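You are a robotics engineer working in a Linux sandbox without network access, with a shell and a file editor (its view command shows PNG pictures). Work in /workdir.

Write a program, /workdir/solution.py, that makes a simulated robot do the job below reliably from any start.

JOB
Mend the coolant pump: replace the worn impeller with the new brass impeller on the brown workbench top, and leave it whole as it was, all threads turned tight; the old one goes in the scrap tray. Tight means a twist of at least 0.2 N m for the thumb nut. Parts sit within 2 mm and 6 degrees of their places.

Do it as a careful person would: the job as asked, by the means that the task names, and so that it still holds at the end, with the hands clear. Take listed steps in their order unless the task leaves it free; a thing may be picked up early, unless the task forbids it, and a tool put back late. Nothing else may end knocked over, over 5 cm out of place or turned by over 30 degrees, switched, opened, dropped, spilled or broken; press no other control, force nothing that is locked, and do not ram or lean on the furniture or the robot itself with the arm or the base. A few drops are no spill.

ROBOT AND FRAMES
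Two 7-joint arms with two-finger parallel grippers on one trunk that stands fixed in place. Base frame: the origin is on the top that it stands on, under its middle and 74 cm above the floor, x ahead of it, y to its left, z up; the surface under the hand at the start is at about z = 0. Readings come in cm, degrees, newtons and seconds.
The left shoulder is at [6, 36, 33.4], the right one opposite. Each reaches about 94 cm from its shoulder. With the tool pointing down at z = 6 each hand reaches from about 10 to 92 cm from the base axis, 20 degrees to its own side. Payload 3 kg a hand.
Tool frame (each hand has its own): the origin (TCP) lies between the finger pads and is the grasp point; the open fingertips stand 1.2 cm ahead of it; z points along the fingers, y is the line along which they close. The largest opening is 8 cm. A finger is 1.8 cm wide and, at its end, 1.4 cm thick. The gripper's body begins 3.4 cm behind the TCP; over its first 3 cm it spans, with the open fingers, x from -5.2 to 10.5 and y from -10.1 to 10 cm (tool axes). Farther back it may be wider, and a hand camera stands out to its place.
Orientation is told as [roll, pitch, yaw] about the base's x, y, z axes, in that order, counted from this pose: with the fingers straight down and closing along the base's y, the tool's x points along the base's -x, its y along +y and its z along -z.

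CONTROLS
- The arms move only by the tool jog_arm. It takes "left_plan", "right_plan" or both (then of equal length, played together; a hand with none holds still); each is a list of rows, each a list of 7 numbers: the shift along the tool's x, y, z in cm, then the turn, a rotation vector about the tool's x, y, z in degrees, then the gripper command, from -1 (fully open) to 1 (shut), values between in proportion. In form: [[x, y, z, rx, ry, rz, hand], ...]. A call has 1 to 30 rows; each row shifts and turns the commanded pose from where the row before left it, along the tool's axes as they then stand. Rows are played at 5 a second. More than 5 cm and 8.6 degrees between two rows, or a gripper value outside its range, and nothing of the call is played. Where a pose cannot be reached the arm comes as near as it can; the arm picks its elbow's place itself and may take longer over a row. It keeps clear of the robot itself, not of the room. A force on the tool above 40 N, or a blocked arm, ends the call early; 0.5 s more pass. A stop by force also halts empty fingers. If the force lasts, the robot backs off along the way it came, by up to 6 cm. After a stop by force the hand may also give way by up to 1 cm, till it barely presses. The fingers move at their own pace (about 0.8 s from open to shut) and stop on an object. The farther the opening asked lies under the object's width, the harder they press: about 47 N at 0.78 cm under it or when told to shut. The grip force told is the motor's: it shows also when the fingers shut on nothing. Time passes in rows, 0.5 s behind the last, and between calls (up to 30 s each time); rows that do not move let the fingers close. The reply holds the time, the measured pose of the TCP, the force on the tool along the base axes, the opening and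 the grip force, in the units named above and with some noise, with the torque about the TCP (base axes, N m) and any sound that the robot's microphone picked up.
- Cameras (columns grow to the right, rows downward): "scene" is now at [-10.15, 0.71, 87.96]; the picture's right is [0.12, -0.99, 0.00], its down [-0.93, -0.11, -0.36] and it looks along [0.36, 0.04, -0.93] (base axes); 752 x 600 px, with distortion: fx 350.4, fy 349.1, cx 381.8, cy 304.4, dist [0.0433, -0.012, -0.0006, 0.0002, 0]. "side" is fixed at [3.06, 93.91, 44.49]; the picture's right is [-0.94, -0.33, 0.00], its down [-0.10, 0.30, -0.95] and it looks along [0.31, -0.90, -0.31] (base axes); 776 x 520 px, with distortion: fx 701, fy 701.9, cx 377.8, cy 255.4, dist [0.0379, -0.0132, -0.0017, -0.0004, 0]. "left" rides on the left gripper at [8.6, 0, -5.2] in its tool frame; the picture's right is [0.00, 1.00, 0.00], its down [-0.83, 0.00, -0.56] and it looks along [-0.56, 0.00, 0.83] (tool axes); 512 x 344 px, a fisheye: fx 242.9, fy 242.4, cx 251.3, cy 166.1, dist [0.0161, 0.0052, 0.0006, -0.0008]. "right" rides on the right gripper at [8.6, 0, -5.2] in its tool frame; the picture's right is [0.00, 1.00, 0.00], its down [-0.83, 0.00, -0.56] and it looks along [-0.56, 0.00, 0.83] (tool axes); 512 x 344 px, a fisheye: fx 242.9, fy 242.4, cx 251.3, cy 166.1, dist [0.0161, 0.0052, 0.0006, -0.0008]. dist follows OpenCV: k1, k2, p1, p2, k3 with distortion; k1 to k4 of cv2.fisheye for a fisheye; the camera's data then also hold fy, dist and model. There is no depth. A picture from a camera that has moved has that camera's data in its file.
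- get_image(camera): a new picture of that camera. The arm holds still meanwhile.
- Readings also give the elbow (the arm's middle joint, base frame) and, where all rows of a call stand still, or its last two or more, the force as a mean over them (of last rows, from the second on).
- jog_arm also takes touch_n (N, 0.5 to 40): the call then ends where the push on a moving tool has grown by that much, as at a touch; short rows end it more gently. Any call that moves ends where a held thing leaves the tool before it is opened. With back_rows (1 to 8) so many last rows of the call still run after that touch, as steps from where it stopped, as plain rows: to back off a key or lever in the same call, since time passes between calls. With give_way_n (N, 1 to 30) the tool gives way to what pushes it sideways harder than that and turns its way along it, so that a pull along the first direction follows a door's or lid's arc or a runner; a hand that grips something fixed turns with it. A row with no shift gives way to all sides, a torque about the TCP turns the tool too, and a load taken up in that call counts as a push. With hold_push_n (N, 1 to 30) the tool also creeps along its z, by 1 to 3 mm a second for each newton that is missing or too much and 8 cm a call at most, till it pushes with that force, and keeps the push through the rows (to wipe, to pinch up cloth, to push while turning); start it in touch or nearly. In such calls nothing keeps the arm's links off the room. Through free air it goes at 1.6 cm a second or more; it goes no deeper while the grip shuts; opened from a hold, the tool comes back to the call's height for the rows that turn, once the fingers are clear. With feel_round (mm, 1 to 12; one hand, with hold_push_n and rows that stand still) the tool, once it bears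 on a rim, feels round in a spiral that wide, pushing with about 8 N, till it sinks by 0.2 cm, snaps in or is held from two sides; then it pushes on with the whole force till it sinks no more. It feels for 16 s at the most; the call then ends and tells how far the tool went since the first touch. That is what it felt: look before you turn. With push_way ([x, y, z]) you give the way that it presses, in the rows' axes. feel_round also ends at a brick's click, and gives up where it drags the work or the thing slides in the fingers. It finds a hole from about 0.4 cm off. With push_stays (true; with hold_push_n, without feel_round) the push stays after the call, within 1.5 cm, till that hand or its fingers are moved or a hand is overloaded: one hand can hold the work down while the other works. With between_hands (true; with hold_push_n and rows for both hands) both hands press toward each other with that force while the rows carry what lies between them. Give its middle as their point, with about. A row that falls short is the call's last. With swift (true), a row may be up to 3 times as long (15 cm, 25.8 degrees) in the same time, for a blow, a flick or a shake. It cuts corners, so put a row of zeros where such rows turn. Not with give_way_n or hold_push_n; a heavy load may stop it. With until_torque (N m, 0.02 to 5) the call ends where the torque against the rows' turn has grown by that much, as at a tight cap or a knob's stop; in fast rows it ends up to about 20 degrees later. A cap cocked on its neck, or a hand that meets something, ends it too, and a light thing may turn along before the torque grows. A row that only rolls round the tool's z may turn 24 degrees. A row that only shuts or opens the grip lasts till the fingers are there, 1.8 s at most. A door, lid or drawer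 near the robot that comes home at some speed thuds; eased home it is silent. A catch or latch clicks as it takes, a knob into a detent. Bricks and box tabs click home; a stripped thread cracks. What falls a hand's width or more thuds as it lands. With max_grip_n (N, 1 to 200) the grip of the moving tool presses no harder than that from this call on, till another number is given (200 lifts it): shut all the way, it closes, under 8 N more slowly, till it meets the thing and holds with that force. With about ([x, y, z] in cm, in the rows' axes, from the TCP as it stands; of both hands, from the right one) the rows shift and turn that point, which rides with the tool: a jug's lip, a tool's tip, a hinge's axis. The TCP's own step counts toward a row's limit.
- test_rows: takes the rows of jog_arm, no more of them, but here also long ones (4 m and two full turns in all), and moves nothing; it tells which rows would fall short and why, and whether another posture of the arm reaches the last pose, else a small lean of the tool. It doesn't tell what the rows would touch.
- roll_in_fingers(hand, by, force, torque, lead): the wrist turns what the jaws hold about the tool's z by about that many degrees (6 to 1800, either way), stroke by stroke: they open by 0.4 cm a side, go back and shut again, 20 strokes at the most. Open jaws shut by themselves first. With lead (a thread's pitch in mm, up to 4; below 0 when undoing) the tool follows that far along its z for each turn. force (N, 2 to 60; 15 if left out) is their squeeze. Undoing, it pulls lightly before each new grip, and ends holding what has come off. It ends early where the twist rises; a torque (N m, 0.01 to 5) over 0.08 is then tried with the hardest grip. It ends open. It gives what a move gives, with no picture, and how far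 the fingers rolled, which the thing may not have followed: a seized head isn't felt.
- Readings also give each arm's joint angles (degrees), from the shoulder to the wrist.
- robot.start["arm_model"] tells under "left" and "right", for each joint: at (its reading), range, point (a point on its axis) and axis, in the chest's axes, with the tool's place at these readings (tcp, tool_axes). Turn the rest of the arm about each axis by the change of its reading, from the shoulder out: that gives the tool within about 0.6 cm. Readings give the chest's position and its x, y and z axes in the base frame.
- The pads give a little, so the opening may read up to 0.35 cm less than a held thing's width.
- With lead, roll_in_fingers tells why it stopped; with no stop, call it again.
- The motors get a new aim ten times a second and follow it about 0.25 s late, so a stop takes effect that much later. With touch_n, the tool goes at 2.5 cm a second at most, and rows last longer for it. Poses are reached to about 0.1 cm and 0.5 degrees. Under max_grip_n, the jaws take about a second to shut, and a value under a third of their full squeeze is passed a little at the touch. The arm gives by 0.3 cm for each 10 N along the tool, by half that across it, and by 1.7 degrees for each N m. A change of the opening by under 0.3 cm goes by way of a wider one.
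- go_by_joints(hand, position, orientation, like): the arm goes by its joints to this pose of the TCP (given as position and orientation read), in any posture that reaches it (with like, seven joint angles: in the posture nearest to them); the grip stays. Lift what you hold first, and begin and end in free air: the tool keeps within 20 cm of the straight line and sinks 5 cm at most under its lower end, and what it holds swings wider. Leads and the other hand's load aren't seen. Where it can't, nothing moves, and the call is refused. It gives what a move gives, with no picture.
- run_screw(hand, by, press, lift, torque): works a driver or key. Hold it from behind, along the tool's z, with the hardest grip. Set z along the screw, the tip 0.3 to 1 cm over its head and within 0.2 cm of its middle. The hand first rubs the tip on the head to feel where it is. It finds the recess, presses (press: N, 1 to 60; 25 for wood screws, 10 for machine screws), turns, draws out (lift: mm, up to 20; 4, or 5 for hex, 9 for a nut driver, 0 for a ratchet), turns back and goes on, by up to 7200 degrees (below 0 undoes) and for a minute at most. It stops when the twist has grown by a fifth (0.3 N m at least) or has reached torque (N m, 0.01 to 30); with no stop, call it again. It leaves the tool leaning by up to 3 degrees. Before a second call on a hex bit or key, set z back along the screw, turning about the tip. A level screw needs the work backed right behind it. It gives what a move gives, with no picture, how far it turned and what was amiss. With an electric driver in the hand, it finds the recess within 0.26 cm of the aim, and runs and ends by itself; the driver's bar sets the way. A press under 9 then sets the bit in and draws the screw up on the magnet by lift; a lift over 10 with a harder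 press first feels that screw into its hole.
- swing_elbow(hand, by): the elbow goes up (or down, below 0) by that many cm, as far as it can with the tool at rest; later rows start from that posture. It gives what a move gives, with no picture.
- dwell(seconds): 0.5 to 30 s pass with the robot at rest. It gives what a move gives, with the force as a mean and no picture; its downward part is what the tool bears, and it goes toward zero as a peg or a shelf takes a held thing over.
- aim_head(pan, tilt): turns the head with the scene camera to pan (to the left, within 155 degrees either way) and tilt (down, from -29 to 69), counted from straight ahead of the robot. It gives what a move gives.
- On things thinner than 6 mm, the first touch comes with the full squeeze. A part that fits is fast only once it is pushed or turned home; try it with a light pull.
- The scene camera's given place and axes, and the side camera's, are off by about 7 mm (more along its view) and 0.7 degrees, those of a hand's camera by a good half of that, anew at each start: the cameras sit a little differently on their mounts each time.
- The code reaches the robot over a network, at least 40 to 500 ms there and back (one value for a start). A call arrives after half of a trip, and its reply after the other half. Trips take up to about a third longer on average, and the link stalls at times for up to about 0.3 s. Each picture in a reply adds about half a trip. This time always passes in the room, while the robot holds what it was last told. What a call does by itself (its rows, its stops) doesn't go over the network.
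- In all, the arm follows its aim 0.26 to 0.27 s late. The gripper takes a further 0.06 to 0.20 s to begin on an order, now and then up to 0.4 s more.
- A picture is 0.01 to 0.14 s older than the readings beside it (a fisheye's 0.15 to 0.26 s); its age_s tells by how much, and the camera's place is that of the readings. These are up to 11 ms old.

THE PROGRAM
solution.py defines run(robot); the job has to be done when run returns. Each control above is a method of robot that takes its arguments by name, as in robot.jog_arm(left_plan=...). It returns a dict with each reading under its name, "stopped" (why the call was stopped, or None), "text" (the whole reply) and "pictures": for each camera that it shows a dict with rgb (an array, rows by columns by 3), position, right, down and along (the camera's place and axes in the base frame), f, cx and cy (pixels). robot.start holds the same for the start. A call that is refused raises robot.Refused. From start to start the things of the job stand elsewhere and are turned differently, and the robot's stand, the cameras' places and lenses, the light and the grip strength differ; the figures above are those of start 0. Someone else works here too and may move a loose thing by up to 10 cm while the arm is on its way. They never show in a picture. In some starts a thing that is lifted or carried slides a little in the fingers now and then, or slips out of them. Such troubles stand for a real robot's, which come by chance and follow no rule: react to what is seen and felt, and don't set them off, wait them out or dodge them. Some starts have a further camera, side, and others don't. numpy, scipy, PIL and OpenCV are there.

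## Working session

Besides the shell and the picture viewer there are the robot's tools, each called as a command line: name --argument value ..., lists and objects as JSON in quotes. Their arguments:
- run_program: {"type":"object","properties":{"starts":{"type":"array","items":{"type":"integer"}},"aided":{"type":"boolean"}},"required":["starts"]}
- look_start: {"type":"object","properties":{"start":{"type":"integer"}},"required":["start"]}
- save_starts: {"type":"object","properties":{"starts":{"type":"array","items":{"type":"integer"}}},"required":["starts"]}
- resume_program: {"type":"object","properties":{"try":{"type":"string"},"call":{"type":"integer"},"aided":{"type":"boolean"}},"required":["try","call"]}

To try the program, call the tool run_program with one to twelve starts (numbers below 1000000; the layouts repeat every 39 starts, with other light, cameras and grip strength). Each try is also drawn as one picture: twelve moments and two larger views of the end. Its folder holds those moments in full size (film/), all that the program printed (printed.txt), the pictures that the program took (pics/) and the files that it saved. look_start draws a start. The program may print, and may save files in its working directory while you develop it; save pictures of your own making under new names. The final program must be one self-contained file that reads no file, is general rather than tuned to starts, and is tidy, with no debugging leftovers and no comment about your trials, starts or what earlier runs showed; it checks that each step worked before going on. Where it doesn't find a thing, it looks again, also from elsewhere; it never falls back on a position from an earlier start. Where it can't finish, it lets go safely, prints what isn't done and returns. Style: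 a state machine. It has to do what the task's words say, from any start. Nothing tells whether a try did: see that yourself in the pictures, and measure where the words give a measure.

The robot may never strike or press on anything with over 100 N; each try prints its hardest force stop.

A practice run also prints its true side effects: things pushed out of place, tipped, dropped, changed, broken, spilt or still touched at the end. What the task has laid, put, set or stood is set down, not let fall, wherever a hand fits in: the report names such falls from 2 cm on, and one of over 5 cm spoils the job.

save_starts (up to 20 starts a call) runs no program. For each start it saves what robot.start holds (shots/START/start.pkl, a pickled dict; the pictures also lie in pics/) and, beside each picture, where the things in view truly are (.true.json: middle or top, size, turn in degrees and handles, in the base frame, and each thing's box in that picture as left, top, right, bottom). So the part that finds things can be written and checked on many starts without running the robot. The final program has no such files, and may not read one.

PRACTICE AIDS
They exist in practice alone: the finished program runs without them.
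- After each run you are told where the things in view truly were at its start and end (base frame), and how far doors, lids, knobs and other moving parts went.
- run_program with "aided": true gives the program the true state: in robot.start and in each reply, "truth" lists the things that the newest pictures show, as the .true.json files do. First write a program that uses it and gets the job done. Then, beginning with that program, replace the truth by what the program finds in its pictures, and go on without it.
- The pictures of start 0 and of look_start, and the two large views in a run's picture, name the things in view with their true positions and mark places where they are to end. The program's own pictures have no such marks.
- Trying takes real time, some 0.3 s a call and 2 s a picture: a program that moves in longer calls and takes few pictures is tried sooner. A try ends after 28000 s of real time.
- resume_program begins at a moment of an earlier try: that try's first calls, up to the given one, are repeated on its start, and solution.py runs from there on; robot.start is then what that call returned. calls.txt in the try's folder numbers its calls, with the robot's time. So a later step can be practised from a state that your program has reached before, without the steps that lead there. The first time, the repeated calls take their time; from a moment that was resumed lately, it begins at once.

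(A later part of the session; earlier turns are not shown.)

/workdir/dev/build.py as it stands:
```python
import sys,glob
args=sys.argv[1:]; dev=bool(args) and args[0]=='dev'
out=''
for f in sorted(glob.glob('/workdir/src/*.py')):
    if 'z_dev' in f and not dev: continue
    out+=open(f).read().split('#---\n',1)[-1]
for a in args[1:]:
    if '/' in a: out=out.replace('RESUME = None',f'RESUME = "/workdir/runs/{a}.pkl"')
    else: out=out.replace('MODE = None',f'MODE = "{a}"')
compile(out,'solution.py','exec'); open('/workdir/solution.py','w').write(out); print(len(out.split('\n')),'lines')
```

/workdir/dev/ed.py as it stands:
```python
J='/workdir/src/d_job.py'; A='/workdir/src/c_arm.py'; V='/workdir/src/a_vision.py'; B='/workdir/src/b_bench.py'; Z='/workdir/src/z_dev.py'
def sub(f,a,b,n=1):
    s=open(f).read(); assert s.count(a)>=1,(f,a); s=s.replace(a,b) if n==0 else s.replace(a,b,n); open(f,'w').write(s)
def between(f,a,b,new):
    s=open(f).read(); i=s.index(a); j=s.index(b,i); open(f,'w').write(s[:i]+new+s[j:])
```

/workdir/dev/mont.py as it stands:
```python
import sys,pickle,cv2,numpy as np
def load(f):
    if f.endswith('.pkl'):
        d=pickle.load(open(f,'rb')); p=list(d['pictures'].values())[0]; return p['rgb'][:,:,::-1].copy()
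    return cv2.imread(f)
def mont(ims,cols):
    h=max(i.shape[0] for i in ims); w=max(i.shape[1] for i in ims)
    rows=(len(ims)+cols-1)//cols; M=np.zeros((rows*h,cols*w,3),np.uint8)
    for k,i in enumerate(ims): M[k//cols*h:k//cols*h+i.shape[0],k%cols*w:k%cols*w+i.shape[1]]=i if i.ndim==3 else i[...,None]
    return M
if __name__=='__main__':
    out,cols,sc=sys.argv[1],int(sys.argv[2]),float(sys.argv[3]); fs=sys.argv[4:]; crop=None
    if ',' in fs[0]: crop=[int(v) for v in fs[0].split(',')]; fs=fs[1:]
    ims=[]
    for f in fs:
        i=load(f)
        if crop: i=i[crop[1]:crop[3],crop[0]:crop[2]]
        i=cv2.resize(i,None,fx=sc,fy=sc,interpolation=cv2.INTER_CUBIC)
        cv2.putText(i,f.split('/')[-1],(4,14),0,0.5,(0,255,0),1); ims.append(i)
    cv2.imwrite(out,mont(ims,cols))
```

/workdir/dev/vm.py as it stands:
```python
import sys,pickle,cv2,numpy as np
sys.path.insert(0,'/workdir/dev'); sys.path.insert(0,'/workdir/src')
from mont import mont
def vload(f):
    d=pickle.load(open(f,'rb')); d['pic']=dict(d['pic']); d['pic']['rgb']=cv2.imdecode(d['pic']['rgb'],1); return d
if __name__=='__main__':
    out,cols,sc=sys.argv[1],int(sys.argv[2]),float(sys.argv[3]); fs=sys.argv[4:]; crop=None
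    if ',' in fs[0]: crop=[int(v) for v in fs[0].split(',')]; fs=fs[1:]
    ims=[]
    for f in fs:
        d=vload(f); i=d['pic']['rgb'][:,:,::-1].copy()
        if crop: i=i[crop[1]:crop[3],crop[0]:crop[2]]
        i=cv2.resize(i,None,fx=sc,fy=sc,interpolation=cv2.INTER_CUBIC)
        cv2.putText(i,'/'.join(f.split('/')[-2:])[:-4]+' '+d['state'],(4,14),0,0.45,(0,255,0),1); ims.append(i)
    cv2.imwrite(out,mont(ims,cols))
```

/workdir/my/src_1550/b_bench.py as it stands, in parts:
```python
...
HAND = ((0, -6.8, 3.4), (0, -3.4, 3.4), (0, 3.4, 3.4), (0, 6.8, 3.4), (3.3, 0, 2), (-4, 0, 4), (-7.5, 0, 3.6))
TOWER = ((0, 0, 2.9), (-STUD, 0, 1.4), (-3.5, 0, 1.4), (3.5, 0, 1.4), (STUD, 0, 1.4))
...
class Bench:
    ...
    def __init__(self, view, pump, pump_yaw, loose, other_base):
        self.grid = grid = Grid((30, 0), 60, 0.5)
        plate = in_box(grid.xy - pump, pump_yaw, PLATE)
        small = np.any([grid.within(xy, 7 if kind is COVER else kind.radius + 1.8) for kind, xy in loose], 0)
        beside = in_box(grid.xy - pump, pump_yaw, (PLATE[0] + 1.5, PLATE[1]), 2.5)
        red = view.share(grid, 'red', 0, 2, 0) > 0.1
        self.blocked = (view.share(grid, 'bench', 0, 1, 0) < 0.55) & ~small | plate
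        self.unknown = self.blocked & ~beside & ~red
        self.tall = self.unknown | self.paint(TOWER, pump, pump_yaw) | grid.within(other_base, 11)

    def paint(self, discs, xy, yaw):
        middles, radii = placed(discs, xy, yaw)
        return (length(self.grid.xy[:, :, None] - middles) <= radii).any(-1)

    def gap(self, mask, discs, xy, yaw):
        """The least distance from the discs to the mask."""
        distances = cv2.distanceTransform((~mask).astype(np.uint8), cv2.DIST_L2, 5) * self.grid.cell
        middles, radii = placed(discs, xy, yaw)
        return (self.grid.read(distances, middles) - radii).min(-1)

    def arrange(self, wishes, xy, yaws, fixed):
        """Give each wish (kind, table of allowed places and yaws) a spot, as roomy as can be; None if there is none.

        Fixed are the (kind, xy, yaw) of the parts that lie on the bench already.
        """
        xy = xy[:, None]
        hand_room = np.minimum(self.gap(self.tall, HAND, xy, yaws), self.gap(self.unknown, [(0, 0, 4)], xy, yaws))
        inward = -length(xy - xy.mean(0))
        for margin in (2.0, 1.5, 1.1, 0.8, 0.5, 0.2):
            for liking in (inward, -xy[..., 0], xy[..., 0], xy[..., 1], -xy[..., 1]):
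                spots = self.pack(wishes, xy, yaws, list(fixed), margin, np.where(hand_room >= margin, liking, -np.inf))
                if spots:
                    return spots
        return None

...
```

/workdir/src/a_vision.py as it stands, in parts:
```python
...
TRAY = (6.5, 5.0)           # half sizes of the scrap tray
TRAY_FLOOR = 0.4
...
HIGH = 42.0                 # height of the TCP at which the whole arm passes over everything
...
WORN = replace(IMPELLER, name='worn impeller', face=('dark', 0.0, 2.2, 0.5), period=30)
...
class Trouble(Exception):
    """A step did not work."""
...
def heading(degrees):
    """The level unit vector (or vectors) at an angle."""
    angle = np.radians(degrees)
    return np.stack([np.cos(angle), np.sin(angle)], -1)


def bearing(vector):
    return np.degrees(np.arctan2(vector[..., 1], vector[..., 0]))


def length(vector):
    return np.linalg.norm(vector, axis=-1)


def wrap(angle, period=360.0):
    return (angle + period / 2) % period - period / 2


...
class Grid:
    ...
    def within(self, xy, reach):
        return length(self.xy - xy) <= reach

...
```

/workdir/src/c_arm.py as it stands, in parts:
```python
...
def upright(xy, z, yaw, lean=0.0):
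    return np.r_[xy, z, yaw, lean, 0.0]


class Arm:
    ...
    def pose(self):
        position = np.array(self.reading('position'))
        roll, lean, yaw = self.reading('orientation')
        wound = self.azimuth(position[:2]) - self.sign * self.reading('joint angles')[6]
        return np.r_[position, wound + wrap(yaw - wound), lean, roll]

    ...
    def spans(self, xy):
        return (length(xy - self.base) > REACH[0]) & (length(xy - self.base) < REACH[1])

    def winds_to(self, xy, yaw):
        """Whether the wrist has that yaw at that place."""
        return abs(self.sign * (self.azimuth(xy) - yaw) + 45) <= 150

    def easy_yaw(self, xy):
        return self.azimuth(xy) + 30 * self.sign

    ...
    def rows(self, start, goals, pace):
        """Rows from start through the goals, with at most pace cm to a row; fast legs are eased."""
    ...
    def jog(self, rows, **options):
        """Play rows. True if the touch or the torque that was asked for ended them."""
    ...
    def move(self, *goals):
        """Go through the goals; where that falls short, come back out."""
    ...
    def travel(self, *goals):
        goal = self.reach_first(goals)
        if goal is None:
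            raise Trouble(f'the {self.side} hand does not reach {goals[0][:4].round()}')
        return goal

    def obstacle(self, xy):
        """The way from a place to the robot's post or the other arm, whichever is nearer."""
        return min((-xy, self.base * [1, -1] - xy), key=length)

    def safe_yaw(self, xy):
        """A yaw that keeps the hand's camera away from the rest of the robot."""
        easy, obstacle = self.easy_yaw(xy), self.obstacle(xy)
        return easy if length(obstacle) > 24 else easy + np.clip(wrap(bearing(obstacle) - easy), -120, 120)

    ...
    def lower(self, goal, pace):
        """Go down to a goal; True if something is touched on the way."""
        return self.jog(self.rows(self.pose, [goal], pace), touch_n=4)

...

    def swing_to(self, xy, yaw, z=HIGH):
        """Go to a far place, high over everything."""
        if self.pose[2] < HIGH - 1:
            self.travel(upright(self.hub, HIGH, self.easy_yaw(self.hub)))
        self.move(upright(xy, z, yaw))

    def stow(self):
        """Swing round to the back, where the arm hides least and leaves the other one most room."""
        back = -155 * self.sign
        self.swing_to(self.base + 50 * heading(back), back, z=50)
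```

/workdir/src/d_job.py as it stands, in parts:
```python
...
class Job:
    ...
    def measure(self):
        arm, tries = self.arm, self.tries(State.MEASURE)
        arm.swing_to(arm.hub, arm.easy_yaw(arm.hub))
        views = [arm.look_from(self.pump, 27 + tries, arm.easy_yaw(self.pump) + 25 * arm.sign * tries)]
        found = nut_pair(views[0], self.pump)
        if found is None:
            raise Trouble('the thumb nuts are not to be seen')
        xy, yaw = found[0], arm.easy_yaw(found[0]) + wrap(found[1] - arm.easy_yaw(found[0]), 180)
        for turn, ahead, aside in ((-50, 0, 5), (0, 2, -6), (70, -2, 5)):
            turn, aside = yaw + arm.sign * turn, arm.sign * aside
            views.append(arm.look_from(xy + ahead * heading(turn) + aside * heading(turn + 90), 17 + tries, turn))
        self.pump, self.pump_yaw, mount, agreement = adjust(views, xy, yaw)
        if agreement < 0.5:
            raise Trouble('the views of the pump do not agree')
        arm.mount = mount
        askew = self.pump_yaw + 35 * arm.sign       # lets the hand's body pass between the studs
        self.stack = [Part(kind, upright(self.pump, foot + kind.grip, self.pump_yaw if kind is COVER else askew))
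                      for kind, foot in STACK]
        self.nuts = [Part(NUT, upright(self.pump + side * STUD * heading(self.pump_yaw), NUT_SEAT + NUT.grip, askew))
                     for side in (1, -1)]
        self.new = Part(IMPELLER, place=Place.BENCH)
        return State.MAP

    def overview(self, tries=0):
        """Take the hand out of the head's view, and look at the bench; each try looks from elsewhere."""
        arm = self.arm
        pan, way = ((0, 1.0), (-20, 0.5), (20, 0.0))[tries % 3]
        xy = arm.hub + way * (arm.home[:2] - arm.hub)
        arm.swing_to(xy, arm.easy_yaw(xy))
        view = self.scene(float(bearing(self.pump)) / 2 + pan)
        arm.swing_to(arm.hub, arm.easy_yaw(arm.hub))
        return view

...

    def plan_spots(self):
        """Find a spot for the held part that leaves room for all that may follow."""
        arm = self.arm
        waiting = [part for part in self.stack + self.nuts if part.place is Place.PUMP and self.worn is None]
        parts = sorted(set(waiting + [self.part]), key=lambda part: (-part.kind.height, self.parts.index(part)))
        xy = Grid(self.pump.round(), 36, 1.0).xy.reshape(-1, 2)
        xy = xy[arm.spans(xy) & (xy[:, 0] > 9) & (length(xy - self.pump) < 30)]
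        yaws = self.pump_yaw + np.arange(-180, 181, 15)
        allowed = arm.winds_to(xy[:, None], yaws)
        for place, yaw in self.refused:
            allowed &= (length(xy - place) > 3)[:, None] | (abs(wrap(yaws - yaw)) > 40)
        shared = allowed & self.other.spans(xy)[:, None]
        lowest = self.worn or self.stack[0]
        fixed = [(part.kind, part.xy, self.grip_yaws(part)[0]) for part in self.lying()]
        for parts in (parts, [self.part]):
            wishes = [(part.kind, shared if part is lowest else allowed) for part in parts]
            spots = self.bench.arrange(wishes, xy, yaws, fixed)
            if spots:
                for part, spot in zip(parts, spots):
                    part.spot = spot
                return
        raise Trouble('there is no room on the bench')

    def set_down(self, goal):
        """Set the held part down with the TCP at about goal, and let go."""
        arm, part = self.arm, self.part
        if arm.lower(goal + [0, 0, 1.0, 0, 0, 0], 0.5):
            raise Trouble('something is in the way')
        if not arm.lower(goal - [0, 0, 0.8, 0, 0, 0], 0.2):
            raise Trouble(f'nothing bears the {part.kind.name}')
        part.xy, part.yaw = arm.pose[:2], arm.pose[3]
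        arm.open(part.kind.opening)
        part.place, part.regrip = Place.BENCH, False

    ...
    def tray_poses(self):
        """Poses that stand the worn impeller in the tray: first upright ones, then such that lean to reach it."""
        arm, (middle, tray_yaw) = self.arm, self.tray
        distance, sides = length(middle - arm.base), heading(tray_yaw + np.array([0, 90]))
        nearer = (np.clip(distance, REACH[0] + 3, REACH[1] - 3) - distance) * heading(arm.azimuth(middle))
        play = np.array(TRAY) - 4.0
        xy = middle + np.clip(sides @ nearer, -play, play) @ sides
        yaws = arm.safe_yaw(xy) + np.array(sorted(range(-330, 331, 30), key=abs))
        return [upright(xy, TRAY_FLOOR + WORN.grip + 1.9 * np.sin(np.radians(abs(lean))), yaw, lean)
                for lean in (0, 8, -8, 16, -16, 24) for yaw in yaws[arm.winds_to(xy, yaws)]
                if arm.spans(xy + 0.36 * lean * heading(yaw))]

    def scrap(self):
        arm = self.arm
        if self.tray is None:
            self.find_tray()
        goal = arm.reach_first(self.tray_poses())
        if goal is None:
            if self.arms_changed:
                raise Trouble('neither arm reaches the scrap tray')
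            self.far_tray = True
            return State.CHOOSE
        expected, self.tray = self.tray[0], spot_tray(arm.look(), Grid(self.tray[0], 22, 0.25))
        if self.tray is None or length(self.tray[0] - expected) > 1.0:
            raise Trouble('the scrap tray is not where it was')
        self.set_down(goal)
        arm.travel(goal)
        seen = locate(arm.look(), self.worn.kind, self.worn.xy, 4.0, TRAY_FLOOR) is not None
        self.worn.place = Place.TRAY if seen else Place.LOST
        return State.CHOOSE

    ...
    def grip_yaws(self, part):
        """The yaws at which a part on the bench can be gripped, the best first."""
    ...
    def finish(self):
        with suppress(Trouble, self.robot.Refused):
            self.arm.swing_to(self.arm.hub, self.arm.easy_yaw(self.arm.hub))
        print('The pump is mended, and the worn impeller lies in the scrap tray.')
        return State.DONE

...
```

```bash
cd /workdir; sed -n '/call 139/,/  209 /p' runs/023_start13/log.txt | sed 's/row [0-9, ]*(//; s/; another.*//' | cut -c1-110 | awk 'NR%2==0' | head -40; for s in 7 11 25 14 23 28 21 37; do grep -A300 '== SCRAP' runs/023_start$s/log.txt | grep 'touch' | tail -1 | cut -c1-150; done
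```

```text
  140 test 4 row 3: the arm would meet the other arm; short by 13.9 cm and 2.0 degrees
  142 test 4 row 3: the arm would meet the other arm; short by 13.9 cm and 9.0 degrees
  144 test 4 row 3: the arm would meet the other arm; short by 13.9 cm and 14.0 degrees
  146 test 4 row 3: the arm would meet the other arm; short by 13.9 cm and 21.0 degrees; no clear posture reac
  148 test 4 row 3: the arm would meet the other arm; short by 13.9 cm and 26.0 degrees; no clear posture reac
  150 test 5 row 3: the arm would meet the other arm; short by 2.2 cm and 6.0 degrees; no clear posture reache
  152 test 6 row 4: the arm would meet the other arm; short by 5.1 cm and 18.0 degrees; no clear posture reach
  154 test 6 row 4: the arm would meet the other arm; short by 5.0 cm and 23.0 degrees; no clear posture reach
  156 test 7 row 5: the arm would meet the other arm; short by 6.8 cm and 36.0 degrees; no clear posture reach
  158 test 8 row 5: the arm would meet the other arm; short by 2.3 cm and 14.0 degrees; no clear posture reach
  160 test 4 row 3: the arm would meet the other arm; short by 14.7 cm and 4.0 degrees; no clear posture reach
  162 test 4 row 3: the arm would meet the other arm; short by 14.0 cm and 11.0 degrees; no clear posture reac
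  164 test 4 row 3: the arm would meet the other arm; short by 15.4 cm and 16.0 degrees; no clear posture reac
  166 test 4 row 3: the arm would meet the other arm; short by 13.0 cm and 20.0 degrees; no clear posture reac
  168 test 4 row 3: the arm would meet the other arm; short by 15.9 cm and 30.0 degrees; no clear posture reac
  170 test 6 row 4: the arm would meet the other arm; short by 7.5 cm and 33.0 degrees; no clear posture reach
  172 test 7 row 4: the arm would meet the other arm; short by 1.7 cm and 9.0 degrees; no clear posture reache
  174 test 8 row 5: the arm would meet the other arm; short by 3.8 cm and 23.0 degrees
  176 test 4 row 3: the arm would meet the other arm; short by 12.2 cm and 3.0 degrees
  178 test 4 row 3: the arm would meet the other arm; short by 13.5 cm and 9.0 degrees
  180 test 4 row 3: the arm would meet the other arm; short by 10.8 cm and 11.0 degrees
  182 test 4 row 3: the arm would meet the other arm; short by 10.3 cm and 20.0 degrees; no clear posture reac
  184 test 5 row 4: the arm would meet the other arm; short by 10.9 cm and 29.0 degrees; no clear posture reac
  186 test 6 row 4: the arm would meet the other arm; short by 2.2 cm and 8.0 degrees; no clear posture reache
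  188 test 6 row 4: the arm would meet the other arm; short by 2.5 cm and 11.0 degrees; no clear posture reach
  190 test 7 row 5: the arm would meet the other arm; short by 5.2 cm and 27.0 degrees; no clear posture reach
  192 test 8 row 5: the arm would meet the other arm; short by 1.1 cm and 7.0 degrees; no clear posture reache
  194 test 4 row 3: the arm would meet the other arm; short by 15.0 cm and 7.0 degrees; no clear posture reach
  196 test 4 row 3: the arm would meet the other arm; short by 13.5 cm and 11.0 degrees; no clear posture reac
  198 test 4 row 3: the arm would meet the other arm; short by 16.1 cm and 18.0 degrees; no clear posture reac
  200 test 4 row 3: the arm would meet the other arm; short by 11.5 cm and 18.0 degrees; no clear posture reac
  202 test 7 row 4: the arm would meet the other arm; short by 3.8 cm and 20.0 degrees; no clear posture reach
  204 test 8 row 5: the arm would meet the other arm; short by 5.7 cm and 35.0 degrees
  206 test 4 row 3: the arm would meet the other arm; short by 2.1 cm and 1.0 degrees
  208 test 4 None
  105 t103.1 jog_10 touch=4 [26.04, -35.36, 2.94] [0.1, -8.1, -117.8] F [0.0, -0.6, -0.6] Tz -0.05 gap 1.78 47.7 el [28, 12, 37] STOP stopped in row 8
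  95 t88.0 jog_9 touch=4 [26.36, -36.06, 2.97] [0.2, -8.2, -150.0] F [-1.0, -0.5, 0.0] Tz 0.04 gap 1.76 36.8 el [28, 12, 33] STOP stopped in row 7 (le
  81 t85.2 jog_9 touch=4 [27.07, -34.1, 2.77] [0.0, 8.0, 125.0] F [0.1, 0.1, -0.4] Tz 0.01 gap 1.77 41.9 el [29, 13, 38] STOP stopped in row 8 (left h
  88 t98.4 jog_10 touch=4 [28.25, -36.14, 2.6] [0.0, -8.1, -150.4] F [-0.3, -0.2, 0.5] Tz -0.03 gap 1.77 39.9 el [28, 12, 33] STOP stopped in row 9 (l
  58 t84.6 jog_10 touch=4 [28.26, -41.02, 3.09] [0.2, 16.2, 107.8] F [-0.5, 0.9, 1.3] Tz -0.02 gap 1.8 45.6 el [26, 10, 34] STOP stopped in row 8 (lef
  95 t84.1 jog_11 touch=4 [24.9, -33.82, 2.83] [-0.1, -8.0, -173.0] F [0.7, 0.6, -0.8] Tz 0.02 gap 1.79 48.1 el [28, 12, 36] STOP stopped in row 9 (le
  91 t162.7 jog_10 touch=4 [29.67, -51.66, 2.79] [0.0, 7.9, -33.5] F [-0.4, 0.2, -0.7] Tz 0.0 gap 1.78 44.7 el [17, -44, 63] STOP stopped in row 8 (ri
  112 t173.7 jog_10 touch=4 [31.9, -49.19, 2.76] [0.1, 8.1, 2.7] F [-0.2, -0.3, -0.2] Tz 0.0 gap 1.83 37.3 el [19, -41, 63] STOP stopped in row 9 (rig
```

```bash
cd /workdir; ls runs/023_start13/film; python dev/vm.py my/a.png 2 1.2 runs/023_start13/v0430.pkl runs/023_start13/v0437.pkl
```

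```text
00_0s.png
01_12s.png
02_24s.png
03_42s.png
04_54s.png
05_71s.png
06_84s.png
07_105s.png
08_126s.png
09_151s.png
10_170s.png
11_190s.png
```

View /workdir/runs/023_start13/film.png

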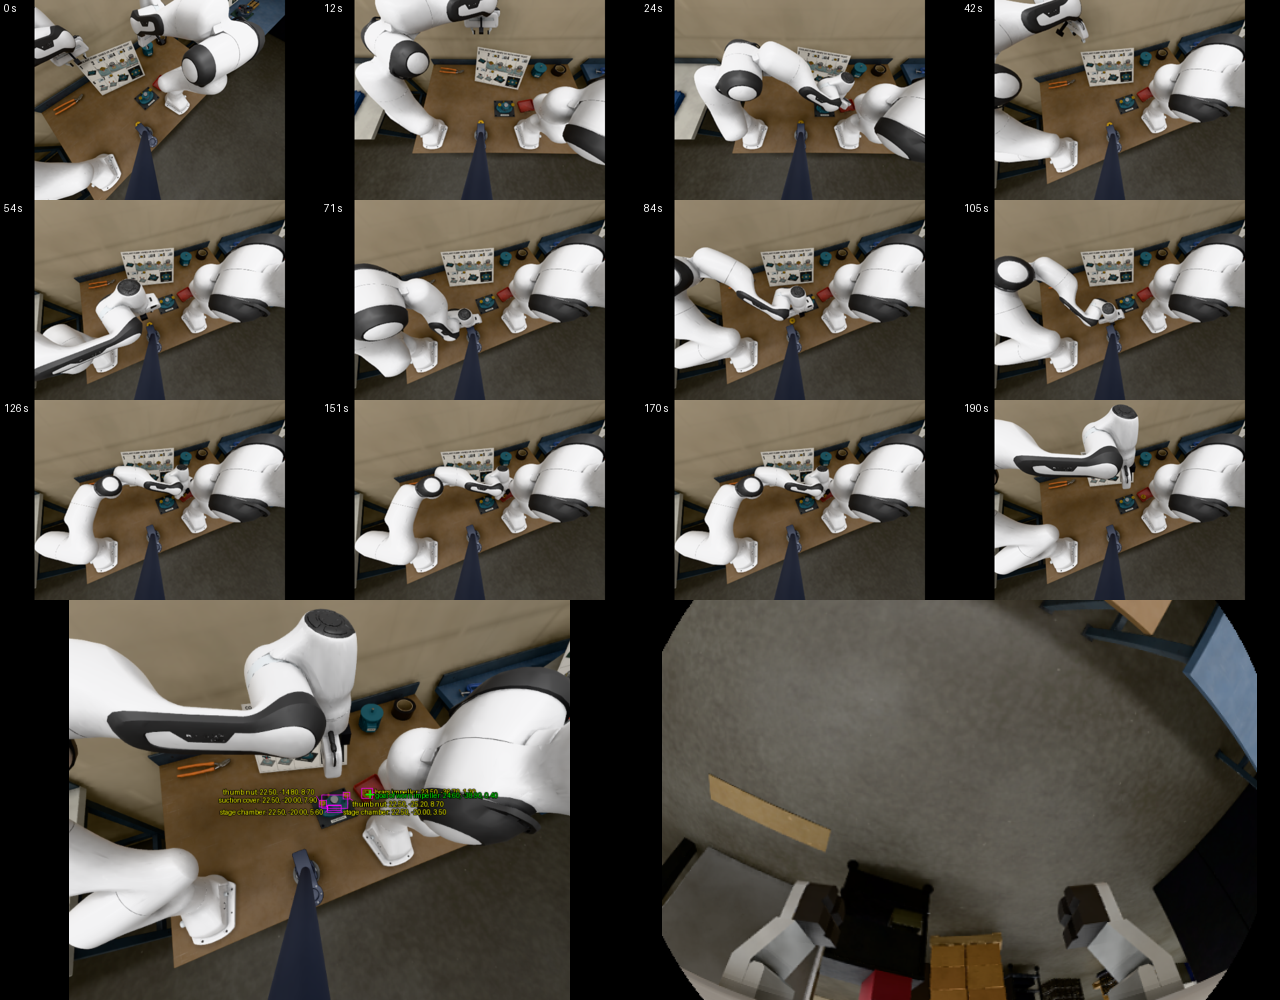

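```bash
cd /workdir/dev; python - <<'E'
from ed import *
sub(B,'''        self.tall = self.unknown | self.paint(TOWER, pump, pump_yaw) | grid.within(other_base, 11)
''','''        self.fixed = self.paint(TOWER, pump, pump_yaw) | grid.within(other_base, 11)
        self.tall = self.unknown | self.fixed
''')
sub(B,"def arrange(self, wishes, xy, yaws, fixed):","def arrange(self, wishes, xy, yaws, lying):")
sub(B,"Fixed are the (kind, xy, yaw) of the parts that lie on the bench already.","Lying are the (kind, xy, yaw) of the parts that are on the bench already.")
sub(B,"list(fixed), margin","list(lying), margin")
sub(J,"        fixed = [(part.kind, part.xy, self.grip_yaws(part)[0])","        lying = [(part.kind, part.xy, self.grip_yaws(part)[0])")
sub(J,"wishes, xy, yaws, fixed)","wishes, xy, yaws, lying)")
sub(A,'''        back = -155 * self.sign
        self.swing_to(self.base + 50 * heading(back), back, z=50)
''','''        back = -155 * self.sign
        self.swing_to(self.pose[:2] if self.pose[2] > HIGH - 1 else self.hub, self.pose[3])
        self.jog(self.rows(self.pose, [upright(self.base + 50 * heading(back), 50, back)], 4))
''')
between(A,"    def swing_to(self","        self.jog(self.rows(self.pose, [upright(self.base + 50",'''    def withdraw(self):
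        """Go up over the hub, unless the hand is high already."""
        if self.pose[2] < HIGH - 1:
            self.travel(upright(self.hub, HIGH, self.easy_yaw(self.hub)))

    def swing_to(self, xy):
        """Go to a far place, high over everything."""
        self.withdraw()
        self.move(upright(xy, HIGH, self.easy_yaw(xy)))

    def stow(self):
        """Swing round to the back, where the arm hides least and leaves the other one most room."""
        back = -155 * self.sign
        self.withdraw()
''')
sub(J,"arm.swing_to(arm.hub, arm.easy_yaw(arm.hub))","arm.swing_to(arm.hub)",0)
sub(J,"arm.swing_to(xy, arm.easy_yaw(xy))","arm.swing_to(xy)",0)
sub(J,"self.arm.swing_to(self.arm.hub, self.arm.easy_yaw(self.arm.hub))","self.arm.withdraw()")
between(J,"        play = np.array(TRAY) - 4.0","    def scrap(self):",'''        away = -heading(bearing(arm.obstacle(middle)))
        play = np.array(TRAY) - 4.0
        places = [middle + np.clip(sides @ shift, -play, play) @ sides for shift in (nearer, nearer / 3 + away)]
        yaws = arm.safe_yaw(middle) + np.array(sorted(range(-330, 331, 30), key=abs))
        return [upright(xy, TRAY_FLOOR + WORN.grip + 1.9 * np.sin(np.radians(abs(lean))), yaw, lean)
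                for lean in (0, 8, -8, 16, -16, 24) for xy in places for yaw in yaws[self.open_to(xy, yaws)]
                if arm.spans(xy + 0.36 * lean * heading(yaw))
                and self.bench.gap(self.bench.fixed, HAND, xy + 0.1 * lean * heading(yaw), yaw) > 0.3]

''')
between(J,"        allowed = arm.winds_to(xy[:, None], yaws)","        shared =","        allowed = self.open_to(xy[:, None], yaws)\n")
sub(J,'''    def plan_spots(self):''','''    def open_to(self, xy, yaws):
        """Whether the hand may try to set something down at a place with these yaws."""
        allowed = self.arm.winds_to(xy, yaws)
        for place, yaw in self.refused:
            allowed &= (length(xy - place) > 3) | (abs(wrap(yaws - yaw)) > 25)
        return allowed

    def plan_spots(self):''')
between(J,"        if arm.lower(goal + [0, 0, 1.0, 0, 0, 0], 0.5):","        part.xy, part.yaw = arm.pose",'''        touched = arm.lower(goal + [0, 0, 1.0, 0, 0, 0], 0.5) or arm.lower(goal - [0, 0, 0.8, 0, 0, 0], 0.2)
        if not touched or arm.pose[2] > goal[2] + part.hold[1] + 0.45:
            self.refused.append((goal[:2], goal[3]))
            raise Trouble(f'the {part.kind.name} does not come to rest where it should')
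''')
E
cd ..; sed -n '/def withdraw/,$p' src/c_arm.py; python dev/build.py dev
```

```text
    def withdraw(self):
        """Go up over the hub, unless the hand is high already."""
        if self.pose[2] < HIGH - 1:
            self.travel(upright(self.hub, HIGH, self.easy_yaw(self.hub)))

    def swing_to(self, xy):
        """Go to a far place, high over everything."""
        self.withdraw()
        self.move(upright(xy, HIGH, self.easy_yaw(xy)))

    def stow(self):
        """Swing round to the back, where the arm hides least and leaves the other one most room."""
        back = -155 * self.sign
        self.withdraw()
        self.jog(self.rows(self.pose, [upright(self.base + 50 * heading(back), 50, back)], 4))
1333 lines
```

```bash
cd /workdir; grep -c 'left the tool' runs/02*/printed.txt | grep -v ':0'
```

```text
runs/020_start38/printed.txt:1
runs/022_start13/printed.txt:1
runs/022_start15/printed.txt:1
runs/022_start38/printed.txt:1
runs/022_start9/printed.txt:2
runs/023_start13/printed.txt:1
```

run_program --starts '[13,9,15,38,1,2,4,7,21,29,36,6]' --aided true

```text
start 13: the program ran to its end; ended at 474 s after 305 calls; force stops 0; side effects: none; picture: runs/024_start13/film.png
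truly, at the start (base frame, cm): brass impeller middle [9.9, 0.1, 0.9], turned 84.0 degrees; stage chamber middle [22.5, -20.0, 3.5], turned -90.0 degrees; stage chamber middle [22.5, -20.0, 5.6], turned -90.0 degrees; suction cover middle [22.5, -20.0, 7.9], turned -90.0 degrees; thumb nut middle [22.5, -14.8, 8.7], turned -90.0 degrees; thumb nut middle [22.5, -25.2, 8.7], turned -90.0 degrees; scrap top [24.6, -38.9, 0.4], turned -79.0 degrees; pump leaflet middle [55.6, -16.4, 13.3], turned -104.0 degrees; scrap tray middle [24.6, -38.9, 1.5], turned -79.0 degrees; electric motor middle [59.5, -54.8, 5.6], turned -110.0 degrees; water pump pliers middle [62.9, 29.9, 0.8], turned -98.0 degrees
truly, at the end (base frame, cm): brass impeller middle [9.9, 0.1, 0.9], turned 84.0 degrees; stage chamber middle [22.5, -20.0, 3.5], turned -90.0 degrees; stage chamber middle [22.5, -20.0, 5.7], turned -90.0 degrees; suction cover middle [22.5, -20.0, 7.9], turned -90.0 degrees; thumb nut middle [38.9, -3.1, 0.8], turned -134.0 degrees; thumb nut middle [15.0, -8.1, 0.8], turned 34.0 degrees; scrap top [24.6, -38.9, 0.4], turned -79.0 degrees; scrap tray middle [24.6, -38.9, 1.5], turned -79.0 degrees; pump leaflet middle [55.6, -16.4, 13.3], turned -104.0 degrees; electric motor middle [59.5, -54.8, 5.6], turned -110.0 degrees
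park: stopped in row 7 (left hand): the held thing left the tool; the commanded pose is now the measured one
search: the cover is not to be seen
search: the cover is not to be seen
search: the cover is not to be seen
search: the cover is not to be seen
search: the cover is not to be seen
Not done: the cover is not on the pump; the thumb nut is not on the pump; the thumb nut is not on the pump; the worn impeller is not in the scrap tray; the thumb nuts are not done up

start 9: the program ran to its end; ended at 599 s after 368 calls; force stops 0; side effects: none; picture: runs/024_start9/film.png
truly, at the start (base frame, cm): brass impeller middle [9.4, -8.1, 0.9], turned 28.0 degrees; stage chamber middle [30.0, -19.5, 3.5], turned -45.0 degrees; stage chamber middle [30.0, -19.5, 5.6], turned -45.0 degrees; suction cover middle [30.0, -19.5, 7.9], turned -45.0 degrees; thumb nut middle [26.4, -15.8, 8.7], turned -45.0 degrees; thumb nut middle [33.7, -23.1, 8.7], turned -45.0 degrees; scrap top [41.1, -35.6, 0.4], turned -14.0 degrees; pump leaflet middle [43.4, 0.2, 13.3], turned -35.0 degrees; electric motor middle [80.8, -17.9, 5.6], turned -65.0 degrees; scrap tray middle [41.1, -35.6, 1.5], turned -14.0 degrees
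truly, at the end (base frame, cm): brass impeller middle [30.0, -19.4, 3.1], turned -166.0 degrees; stage chamber middle [30.0, -19.5, 3.5], turned -45.0 degrees; brass impeller middle [30.1, -19.5, 5.3], turned -45.0 degrees; stage chamber middle [22.1, -29.8, 1.3], turned -71.0 degrees; suction cover middle [20.1, -9.1, 1.3], turned -90.0 degrees; thumb nut middle [47.1, -21.9, 0.8], turned 113.0 degrees; thumb nut middle [11.1, -19.1, 0.8], turned -29.0 degrees; worn impeller middle [39.2, -33.9, 1.3], turned -149.0 degrees; scrap top [41.1, -35.6, 0.4], turned -14.0 degrees; pump leaflet middle [43.4, 0.2, 13.3], turned -35.0 degrees; scrap tray middle [41.1, -35.6, 1.5], turned -14.0 degrees
pick: the fingers shut to 0.0 cm instead of 5.73 cm
pick: the chamber is out of reach
pick: the chamber is out of reach
pick: the chamber is out of reach
pick: the chamber is out of reach
Not done: the chamber is not on the pump; the cover is not on the pump; the thumb nut is not on the pump; the thumb nut is not on the pump; the thumb nuts are not done up

start 15: the program ran to its end; ended at 413 s after 189 calls; force stops 0; side effects: none; picture: runs/024_start15/film.png
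truly, at the start (base frame, cm): brass impeller middle [19.3, -8.9, 0.9], turned 148.0 degrees; stage chamber middle [30.0, -19.5, 3.5], turned -45.0 degrees; stage chamber middle [30.0, -19.5, 5.6], turned -45.0 degrees; suction cover middle [30.0, -19.5, 7.9], turned -45.0 degrees; thumb nut middle [26.4, -15.8, 8.7], turned -45.0 degrees; thumb nut middle [33.7, -23.1, 8.7], turned -45.0 degrees; scrap top [57.4, -35.1, 0.4], turned -17.0 degrees; pump leaflet middle [41.8, -0.1, 13.3], turned -29.0 degrees; electric motor middle [80.8, -17.9, 5.6], turned -65.0 degrees; scrap tray middle [57.4, -35.1, 1.5], turned -17.0 degrees
truly, at the end (base frame, cm): brass impeller middle [19.3, -8.9, 0.9], turned 148.0 degrees; stage chamber middle [30.0, -19.5, 3.5], turned -45.0 degrees; brass impeller middle [30.0, -19.5, 5.3], turned -45.0 degrees; stage chamber middle [31.7, -34.5, 1.3], turned 172.0 degrees; suction cover middle [10.0, -16.1, 1.3], turned -60.0 degrees; thumb nut middle [12.2, -8.1, 0.8], turned -156.0 degrees; thumb nut middle [16.0, -18.1, 0.8], turned 77.0 degrees; scrap tray middle [57.4, -35.1, 1.5], turned -17.0 degrees; pump leaflet middle [40.3, -1.9, 13.3], turned -20.0 degrees
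park: stopped in row 27 (left hand): the arm was blocked (forearm on something outside); the commanded pose is now the measured one
park: the left hand does not get to [ 25. -14.  42. -99.]
park: stopped in row 13 (left hand): the arm was blocked (forearm on something outside); the commanded pose is now the measured one
park: the chamber does not come to rest where it should
park: stopped in row 19 (left hand): the arm was blocked (forearm on something outside); the commanded pose is now the measured one
Not done: the chamber is not on the pump; the cover is not on the pump; the thumb nut is not on the pump; the thumb nut is not on the pump; the worn impeller is not in the scrap tray; the thumb nuts are not done up

start 38: the program ran to its end; ended at 418 s after 205 calls; force stops 0; side effects: none; picture: runs/024_start38/film.png
truly, at the start (base frame, cm): brass impeller middle [18.4, -10.9, 0.9], turned -101.0 degrees; stage chamber middle [30.0, -19.5, 3.5], turned -45.0 degrees; stage chamber middle [30.0, -19.5, 5.6], turned -45.0 degrees; suction cover middle [30.0, -19.5, 7.9], turned -45.0 degrees; thumb nut middle [26.4, -15.8, 8.7], turned -45.0 degrees; thumb nut middle [33.7, -23.1, 8.7], turned -45.0 degrees; scrap top [56.4, -35.2, 0.4], turned -76.0 degrees; pump leaflet middle [42.6, 0.0, 13.3], turned -31.0 degrees; electric motor middle [80.8, -17.9, 5.6], turned -65.0 degrees; scrap tray middle [56.4, -35.2, 1.5], turned -76.0 degrees
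truly, at the end (base frame, cm): brass impeller middle [18.3, -10.9, 0.9], turned -101.0 degrees; stage chamber middle [30.0, -19.5, 3.5], turned -45.0 degrees; brass impeller middle [30.0, -19.5, 5.3], turned -45.0 degrees; stage chamber middle [11.8, -2.5, 1.3], turned -39.0 degrees; suction cover middle [13.0, -17.0, 1.3], turned -90.0 degrees; thumb nut middle [11.1, -9.0, 0.8], turned -154.0 degrees; thumb nut middle [38.0, -31.0, 0.8], turned -40.0 degrees; scrap top [56.4, -35.2, 0.4], turned -76.0 degrees; pump leaflet middle [41.8, -1.7, 13.3], turned -28.0 degrees
park: the chamber does not come to rest where it should
park: stopped in row 14 (left hand): the arm was blocked (forearm on something outside); the commanded pose is now the measured one
park: stopped in row 13 (left hand): the arm was blocked (forearm on something outside); the commanded pose is now the measured one
park: the chamber does not come to rest where it should
park: the left hand does not get to [ 32. -34.  14. -60.]
Not done: the chamber is not on the pump; the cover is not on the pump; the thumb nut is not on the pump; the thumb nut is not on the pump; the worn impeller is not in the scrap tray; the thumb nuts are not done up

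start 1: the program ran to its end; ended at 104 s after 134 calls; force stops 0; side effects: none; picture: runs/024_start1/film.png
truly, at the start (base frame, cm): brass impeller middle [12.8, -15.1, 0.9], turned 130.0 degrees; stage chamber middle [30.1, -19.4, 3.5], turned -45.0 degrees; stage chamber middle [30.1, -19.4, 5.6], turned -45.0 degrees; suction cover middle [30.1, -19.4, 7.9], turned -45.0 degrees; thumb nut middle [26.4, -15.8, 8.7], turned -45.0 degrees; thumb nut middle [33.7, -23.1, 8.7], turned -45.0 degrees; scrap top [53.9, -39.7, 0.4], turned -39.0 degrees; pump leaflet middle [45.6, 2.0, 13.3], turned -31.0 degrees; electric motor middle [80.8, -17.9, 5.6], turned -65.0 degrees; scrap tray middle [53.9, -39.7, 1.5], turned -39.0 degrees
truly, at the end (base frame, cm): brass impeller middle [12.8, -15.1, 0.9], turned 130.0 degrees; stage chamber middle [30.1, -19.4, 3.5], turned -45.0 degrees; stage chamber middle [30.1, -19.4, 5.6], turned -45.0 degrees; suction cover middle [30.1, -19.4, 7.9], turned -45.0 degrees; thumb nut middle [26.4, -15.8, 8.7], turned -45.0 degrees; thumb nut middle [33.7, -23.1, 8.7], turned -45.0 degrees; scrap top [53.9, -39.7, 0.4], turned -39.0 degrees; pump leaflet middle [45.6, 2.0, 13.3], turned -31.0 degrees
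map: the left hand does not reach [  13.  -16.   30. -231.]
map: the left hand does not reach [  13.  -16.   30. -231.]
map: the left hand does not reach [  13.  -16.   30. -231.]
map: the left hand does not reach [  13.  -16.   30. -231.]
map: the left hand does not reach [  13.  -16.   30. -231.]
Not done: the worn impeller is not in the scrap tray; the thumb nuts are not done up

start 2: the program ran to its end; ended at 630 s after 355 calls; force stops 0; side effects: none; picture: runs/024_start2/film.png
truly, at the start (base frame, cm): brass impeller middle [15.5, 7.5, 0.9], turned 161.0 degrees; stage chamber middle [22.5, -10.0, 3.5], turned -90.0 degrees; stage chamber middle [22.5, -10.0, 5.6], turned -90.0 degrees; suction cover middle [22.5, -10.0, 7.9], turned -90.0 degrees; thumb nut middle [22.5, -4.8, 8.7], turned -90.0 degrees; thumb nut middle [22.5, -15.2, 8.7], turned -90.0 degrees; scrap top [33.4, -30.1, 0.4], turned -55.0 degrees; pump leaflet middle [57.9, -13.3, 13.3], turned -94.0 degrees; electric motor middle [59.5, -44.8, 5.6], turned -110.0 degrees; scrap tray middle [33.4, -30.1, 1.5], turned -55.0 degrees; duct tape middle [62.0, -66.0, 2.4], turned -90.0 degrees
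truly, at the end (base frame, cm): brass impeller middle [22.5, -10.0, 3.1], turned 150.0 degrees; stage chamber middle [22.5, -10.0, 3.5], turned -90.0 degrees; brass impeller middle [22.5, -10.0, 5.3], turned -89.0 degrees; stage chamber middle [22.6, -10.0, 5.7], turned -90.0 degrees; suction cover middle [32.5, -11.6, 1.6], turned -99.0 degrees; thumb nut middle [30.0, 10.0, 0.8], turned -70.0 degrees; thumb nut middle [22.1, 6.9, 0.8], turned -5.0 degrees; worn impeller middle [33.7, -30.3, 1.3], turned -66.0 degrees; scrap top [33.4, -30.1, 0.4], turned -55.0 degrees; pump leaflet middle [57.9, -13.3, 13.3], turned -94.0 degrees; scrap tray middle [33.4, -30.1, 1.5], turned -55.0 degrees
park: stopped in row 1 (left hand): the held thing left the tool; the commanded pose is now the measured one
fit: stopped in row 11 (left hand): the held thing left the tool; the commanded pose is now the measured one
pick: the fingers do not get round the cover
pick: the fingers do not get round the cover
pick: the fingers do not get round the cover
pick: the fingers do not get round the cover
pick: the fingers do not get round the cover
Not done: the cover is not on the pump; the thumb nut is not on the pump; the thumb nut is not on the pump; the thumb nuts are not done up

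start 4: the program ran to its end; ended at 901 s after 467 calls; force stops 5, the hardest at 58 N; side effects: none; picture: runs/024_start4/film.png
truly, at the start (base frame, cm): brass impeller middle [21.7, -8.0, 0.9], turned -35.0 degrees; stage chamber middle [30.0, -19.5, 3.5], turned -45.0 degrees; stage chamber middle [30.0, -19.5, 5.6], turned -45.0 degrees; suction cover middle [30.0, -19.5, 7.9], turned -45.0 degrees; thumb nut middle [26.4, -15.8, 8.7], turned -45.0 degrees; thumb nut middle [33.7, -23.1, 8.7], turned -45.0 degrees; scrap top [52.3, -41.8, 0.4], turned -74.0 degrees; pump leaflet middle [46.3, 3.1, 13.3], turned -35.0 degrees; scrap tray middle [52.3, -41.8, 1.5], turned -74.0 degrees; electric motor middle [80.8, -17.9, 5.6], turned -65.0 degrees
truly, at the end (base frame, cm): brass impeller middle [30.1, -19.4, 3.1], turned -105.0 degrees; stage chamber middle [30.1, -19.5, 3.4], turned -45.0 degrees; stage chamber middle [30.1, -19.4, 5.6], turned -44.0 degrees; suction cover middle [30.1, -19.4, 7.9], turned -45.0 degrees; thumb nut middle [26.4, -15.8, 8.7], turned 111.0 degrees; thumb nut middle [33.7, -23.1, 8.7], turned -27.0 degrees; worn impeller middle [18.0, 7.0, 0.9], turned 20.0 degrees; scrap top [52.3, -41.8, 0.4], turned -74.0 degrees; pump leaflet middle [46.3, 3.1, 13.3], turned -35.0 degrees
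fit: the chamber stays 0.2 cm above its seat
change_arms: stopped in row 13 (left hand): the force on the tool passed its limit at 40 N (the readings are from after the stop); the commanded pose is now the measured one
change_arms: stopped in row 3 (left hand): the force on the tool passed its limit at 44 N (the readings are from after the stop); the commanded pose is now the measured one
change_arms: stopped in row 3 (left hand): the force on the tool passed its limit at 46 N (the readings are from after the stop); the commanded pose is now the measured one
change_arms: stopped in row 3 (left hand): the force on the tool passed its limit at 58 N (the readings are from after the stop); the commanded pose is now the measured one
change_arms: stopped in row 3 (left hand): the force on the tool passed its limit at 48 N (the readings are from after the stop); the commanded pose is now the measured one
Not done: the worn impeller is not in the scrap tray

start 7: the program ran to its end; ended at 995 s after 543 calls; force stops 0; side effects: none; picture: runs/024_start7/film.png
truly, at the start (base frame, cm): brass impeller middle [9.7, -12.1, 0.9], turned 138.0 degrees; stage chamber middle [22.5, -10.0, 3.5], turned -90.0 degrees; stage chamber middle [22.5, -10.0, 5.6], turned -90.0 degrees; suction cover middle [22.5, -10.0, 7.9], turned -90.0 degrees; thumb nut middle [22.5, -4.8, 8.7], turned -90.0 degrees; thumb nut middle [22.5, -15.2, 8.7], turned -90.0 degrees; scrap top [26.9, -37.5, 0.4], turned -72.0 degrees; pump leaflet middle [56.8, -1.4, 13.3], turned -78.0 degrees; scrap tray middle [26.9, -37.5, 1.5], turned -72.0 degrees; electric motor middle [59.5, -44.8, 5.6], turned -110.0 degrees
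truly, at the end (base frame, cm): brass impeller middle [22.5, -10.0, 3.1], turned 30.0 degrees; stage chamber middle [22.5, -10.0, 3.4], turned -90.0 degrees; stage chamber middle [22.5, -10.0, 5.6], turned -91.0 degrees; suction cover middle [22.5, -10.0, 7.9], turned -90.0 degrees; thumb nut middle [22.5, -4.8, 8.7], turned -89.0 degrees; thumb nut middle [22.5, -15.2, 8.7], turned -137.0 degrees; worn impeller middle [25.9, -35.3, 1.3], turned -120.0 degrees; scrap top [26.9, -37.5, 0.4], turned -72.0 degrees
tighten: a thumb nut still turned
The pump is mended, and the worn impeller lies in the scrap tray.

start 21: the program ran to its end; ended at 1050 s after 484 calls; force stops 0; side effects: none; picture: runs/024_start21/film.png
truly, at the start (base frame, cm): brass impeller middle [37.9, -0.8, 0.9], turned -111.0 degrees; stage chamber middle [27.5, -25.0, 3.5], turned -90.0 degrees; stage chamber middle [27.5, -25.0, 5.6], turned -90.0 degrees; suction cover middle [27.5, -25.0, 7.9], turned -90.0 degrees; thumb nut middle [27.5, -19.8, 8.7], turned -90.0 degrees; thumb nut middle [27.5, -30.2, 8.7], turned -90.0 degrees; scrap top [28.3, -49.3, 0.4], turned -82.0 degrees; pump leaflet middle [60.8, -27.4, 13.3], turned -75.0 degrees; scrap tray middle [28.3, -49.3, 1.5], turned -82.0 degrees; electric motor middle [64.5, -59.8, 5.6], turned -110.0 degrees; water pump pliers middle [67.9, 24.9, 0.8], turned -98.0 degrees
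truly, at the end (base frame, cm): brass impeller middle [27.5, -25.0, 3.1], turned 150.0 degrees; stage chamber middle [27.5, -25.0, 3.5], turned -89.0 degrees; stage chamber middle [27.5, -25.0, 5.6], turned -91.0 degrees; suction cover middle [27.5, -25.0, 7.9], turned -91.0 degrees; thumb nut middle [27.5, -19.8, 8.7], turned -41.0 degrees; thumb nut middle [27.5, -30.2, 8.7], turned 146.0 degrees; worn impeller middle [29.6, -51.6, 1.3], turned -56.0 degrees; scrap top [28.4, -49.4, 0.4], turned -82.0 degrees
The pump is mended, and the worn impeller lies in the scrap tray.

start 29: the program ran to its end; ended at 174 s after 136 calls; force stops 0; side effects: none; picture: runs/024_start29/film.png
truly, at the start (base frame, cm): brass impeller middle [16.0, -8.8, 0.9], turned 82.0 degrees; stage chamber middle [22.5, -25.0, 3.5], turned -90.0 degrees; stage chamber middle [22.5, -25.0, 5.6], turned -90.0 degrees; suction cover middle [22.5, -25.0, 7.9], turned -90.0 degrees; thumb nut middle [22.5, -19.8, 8.7], turned -90.0 degrees; thumb nut middle [22.5, -30.2, 8.7], turned -90.0 degrees; scrap top [33.2, -56.2, 0.4], turned -79.0 degrees; pump leaflet middle [55.1, -20.5, 13.3], turned -91.0 degrees; scrap tray middle [33.2, -56.2, 1.5], turned -79.0 degrees; electric motor middle [59.5, -59.8, 5.6], turned -110.0 degrees
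truly, at the end (base frame, cm): brass impeller middle [16.0, -8.8, 0.9], turned 82.0 degrees; stage chamber middle [22.5, -25.0, 3.5], turned -90.0 degrees; stage chamber middle [22.5, -25.0, 5.7], turned -90.0 degrees; suction cover middle [22.5, -25.0, 7.9], turned -90.0 degrees; thumb nut middle [20.9, -1.0, 0.8], turned -8.0 degrees; thumb nut middle [22.5, -30.2, 8.7], turned -90.0 degrees; pump leaflet middle [55.1, -20.5, 13.3], turned -91.0 degrees
unscrew: the left hand does not reach [  23.  -30.   10. -161.]
unscrew: the left hand does not reach [  23.  -30.   10. -161.]
unscrew: the left hand does not reach [  23.  -30.   10. -161.]
unscrew: the left hand does not reach [  23.  -30.   10. -161.]
unscrew: the left hand does not reach [  23.  -30.   10. -161.]
Not done: the thumb nut is not on the pump; the worn impeller is not in the scrap tray; the thumb nuts are not done up

start 36: the program did not end by itself; ended at 38891 s after 41057 calls; force stops 0; side effects: none; picture: runs/024_start36/film.png
truly, at the start (base frame, cm): brass impeller middle [32.2, -7.2, 0.9], turned 23.0 degrees; stage chamber middle [22.5, -20.0, 3.5], turned -90.0 degrees; stage chamber middle [22.5, -20.0, 5.6], turned -90.0 degrees; suction cover middle [22.5, -20.0, 7.9], turned -90.0 degrees; thumb nut middle [22.5, -14.8, 8.7], turned -90.0 degrees; thumb nut middle [22.5, -25.2, 8.7], turned -90.0 degrees; scrap top [34.1, -40.7, 0.4], turned -84.0 degrees; pump leaflet middle [57.9, -12.2, 13.3], turned -83.0 degrees; scrap tray middle [34.1, -40.7, 1.5], turned -84.0 degrees
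truly, at the end (base frame, cm): brass impeller middle [22.5, -20.0, 3.1], turned -90.0 degrees; stage chamber middle [22.5, -20.0, 3.5], turned -91.0 degrees; stage chamber middle [22.5, -20.0, 5.7], turned -90.0 degrees; suction cover middle [22.5, -20.0, 7.9], turned -89.0 degrees; thumb nut middle [17.9, -4.1, 0.8], turned -175.0 degrees; thumb nut middle [45.7, -1.9, 1.4], turned 5.0 degrees; worn impeller middle [32.9, -38.4, 1.3], turned 145.0 degrees; scrap top [34.0, -40.6, 0.4], turned -84.0 degrees; pump leaflet middle [58.0, -12.2, 13.3], turned -83.0 degrees; water pump pliers middle [62.9, 29.9, 0.8], turned -98.0 degrees; scrap tray middle [34.0, -40.6, 1.5], turned -84.0 degrees
park: stopped in row 9 (left hand): the held thing left the tool; the commanded pose is now the measured one

start 6: the program ran to its end; ended at 711 s after 469 calls; force stops 0; side effects: none; picture: runs/024_start6/film.png
truly, at the start (base frame, cm): brass impeller middle [24.5, 1.9, 0.9], turned 24.0 degrees; stage chamber middle [27.5, -15.0, 3.5], turned -90.0 degrees; stage chamber middle [27.5, -15.0, 5.6], turned -90.0 degrees; suction cover middle [27.5, -15.0, 7.9], turned -90.0 degrees; thumb nut middle [27.5, -9.8, 8.7], turned -90.0 degrees; thumb nut middle [27.5, -20.2, 8.7], turned -90.0 degrees; scrap top [35.0, -39.5, 0.4], turned -89.0 degrees; pump leaflet middle [55.2, -7.8, 13.3], turned -104.0 degrees; electric motor middle [64.5, -49.8, 5.6], turned -110.0 degrees; scrap tray middle [35.0, -39.5, 1.5], turned -89.0 degrees
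truly, at the end (base frame, cm): brass impeller middle [27.5, -15.0, 3.1], turned -90.0 degrees; stage chamber middle [27.5, -15.0, 3.5], turned -90.0 degrees; stage chamber middle [27.5, -14.9, 5.7], turned -90.0 degrees; suction cover middle [27.5, -14.9, 7.9], turned -90.0 degrees; thumb nut middle [36.0, 13.1, 0.8], turned -87.0 degrees; thumb nut middle [27.5, -20.2, 9.3], turned -13.0 degrees; worn impeller middle [34.5, -37.4, 1.3], turned 176.0 degrees; scrap top [34.9, -39.4, 0.4], turned -89.0 degrees; scrap tray middle [34.9, -39.4, 1.5], turned -89.0 degrees; pump leaflet middle [55.2, -7.8, 13.3], turned -104.0 degrees
fit: the thumb nut stays 0.2 cm above its seat
park: stopped in row 3 (left hand): the held thing left the tool; the commanded pose is now the measured one
search: the thumb nut is not to be seen
search: the thumb nut is not to be seen
search: the thumb nut is not to be seen
search: the thumb nut is not to be seen
search: the thumb nut is not to be seen
Not done: the thumb nut is not on the pump; the thumb nut is not on the pump; the thumb nuts are not done up
```

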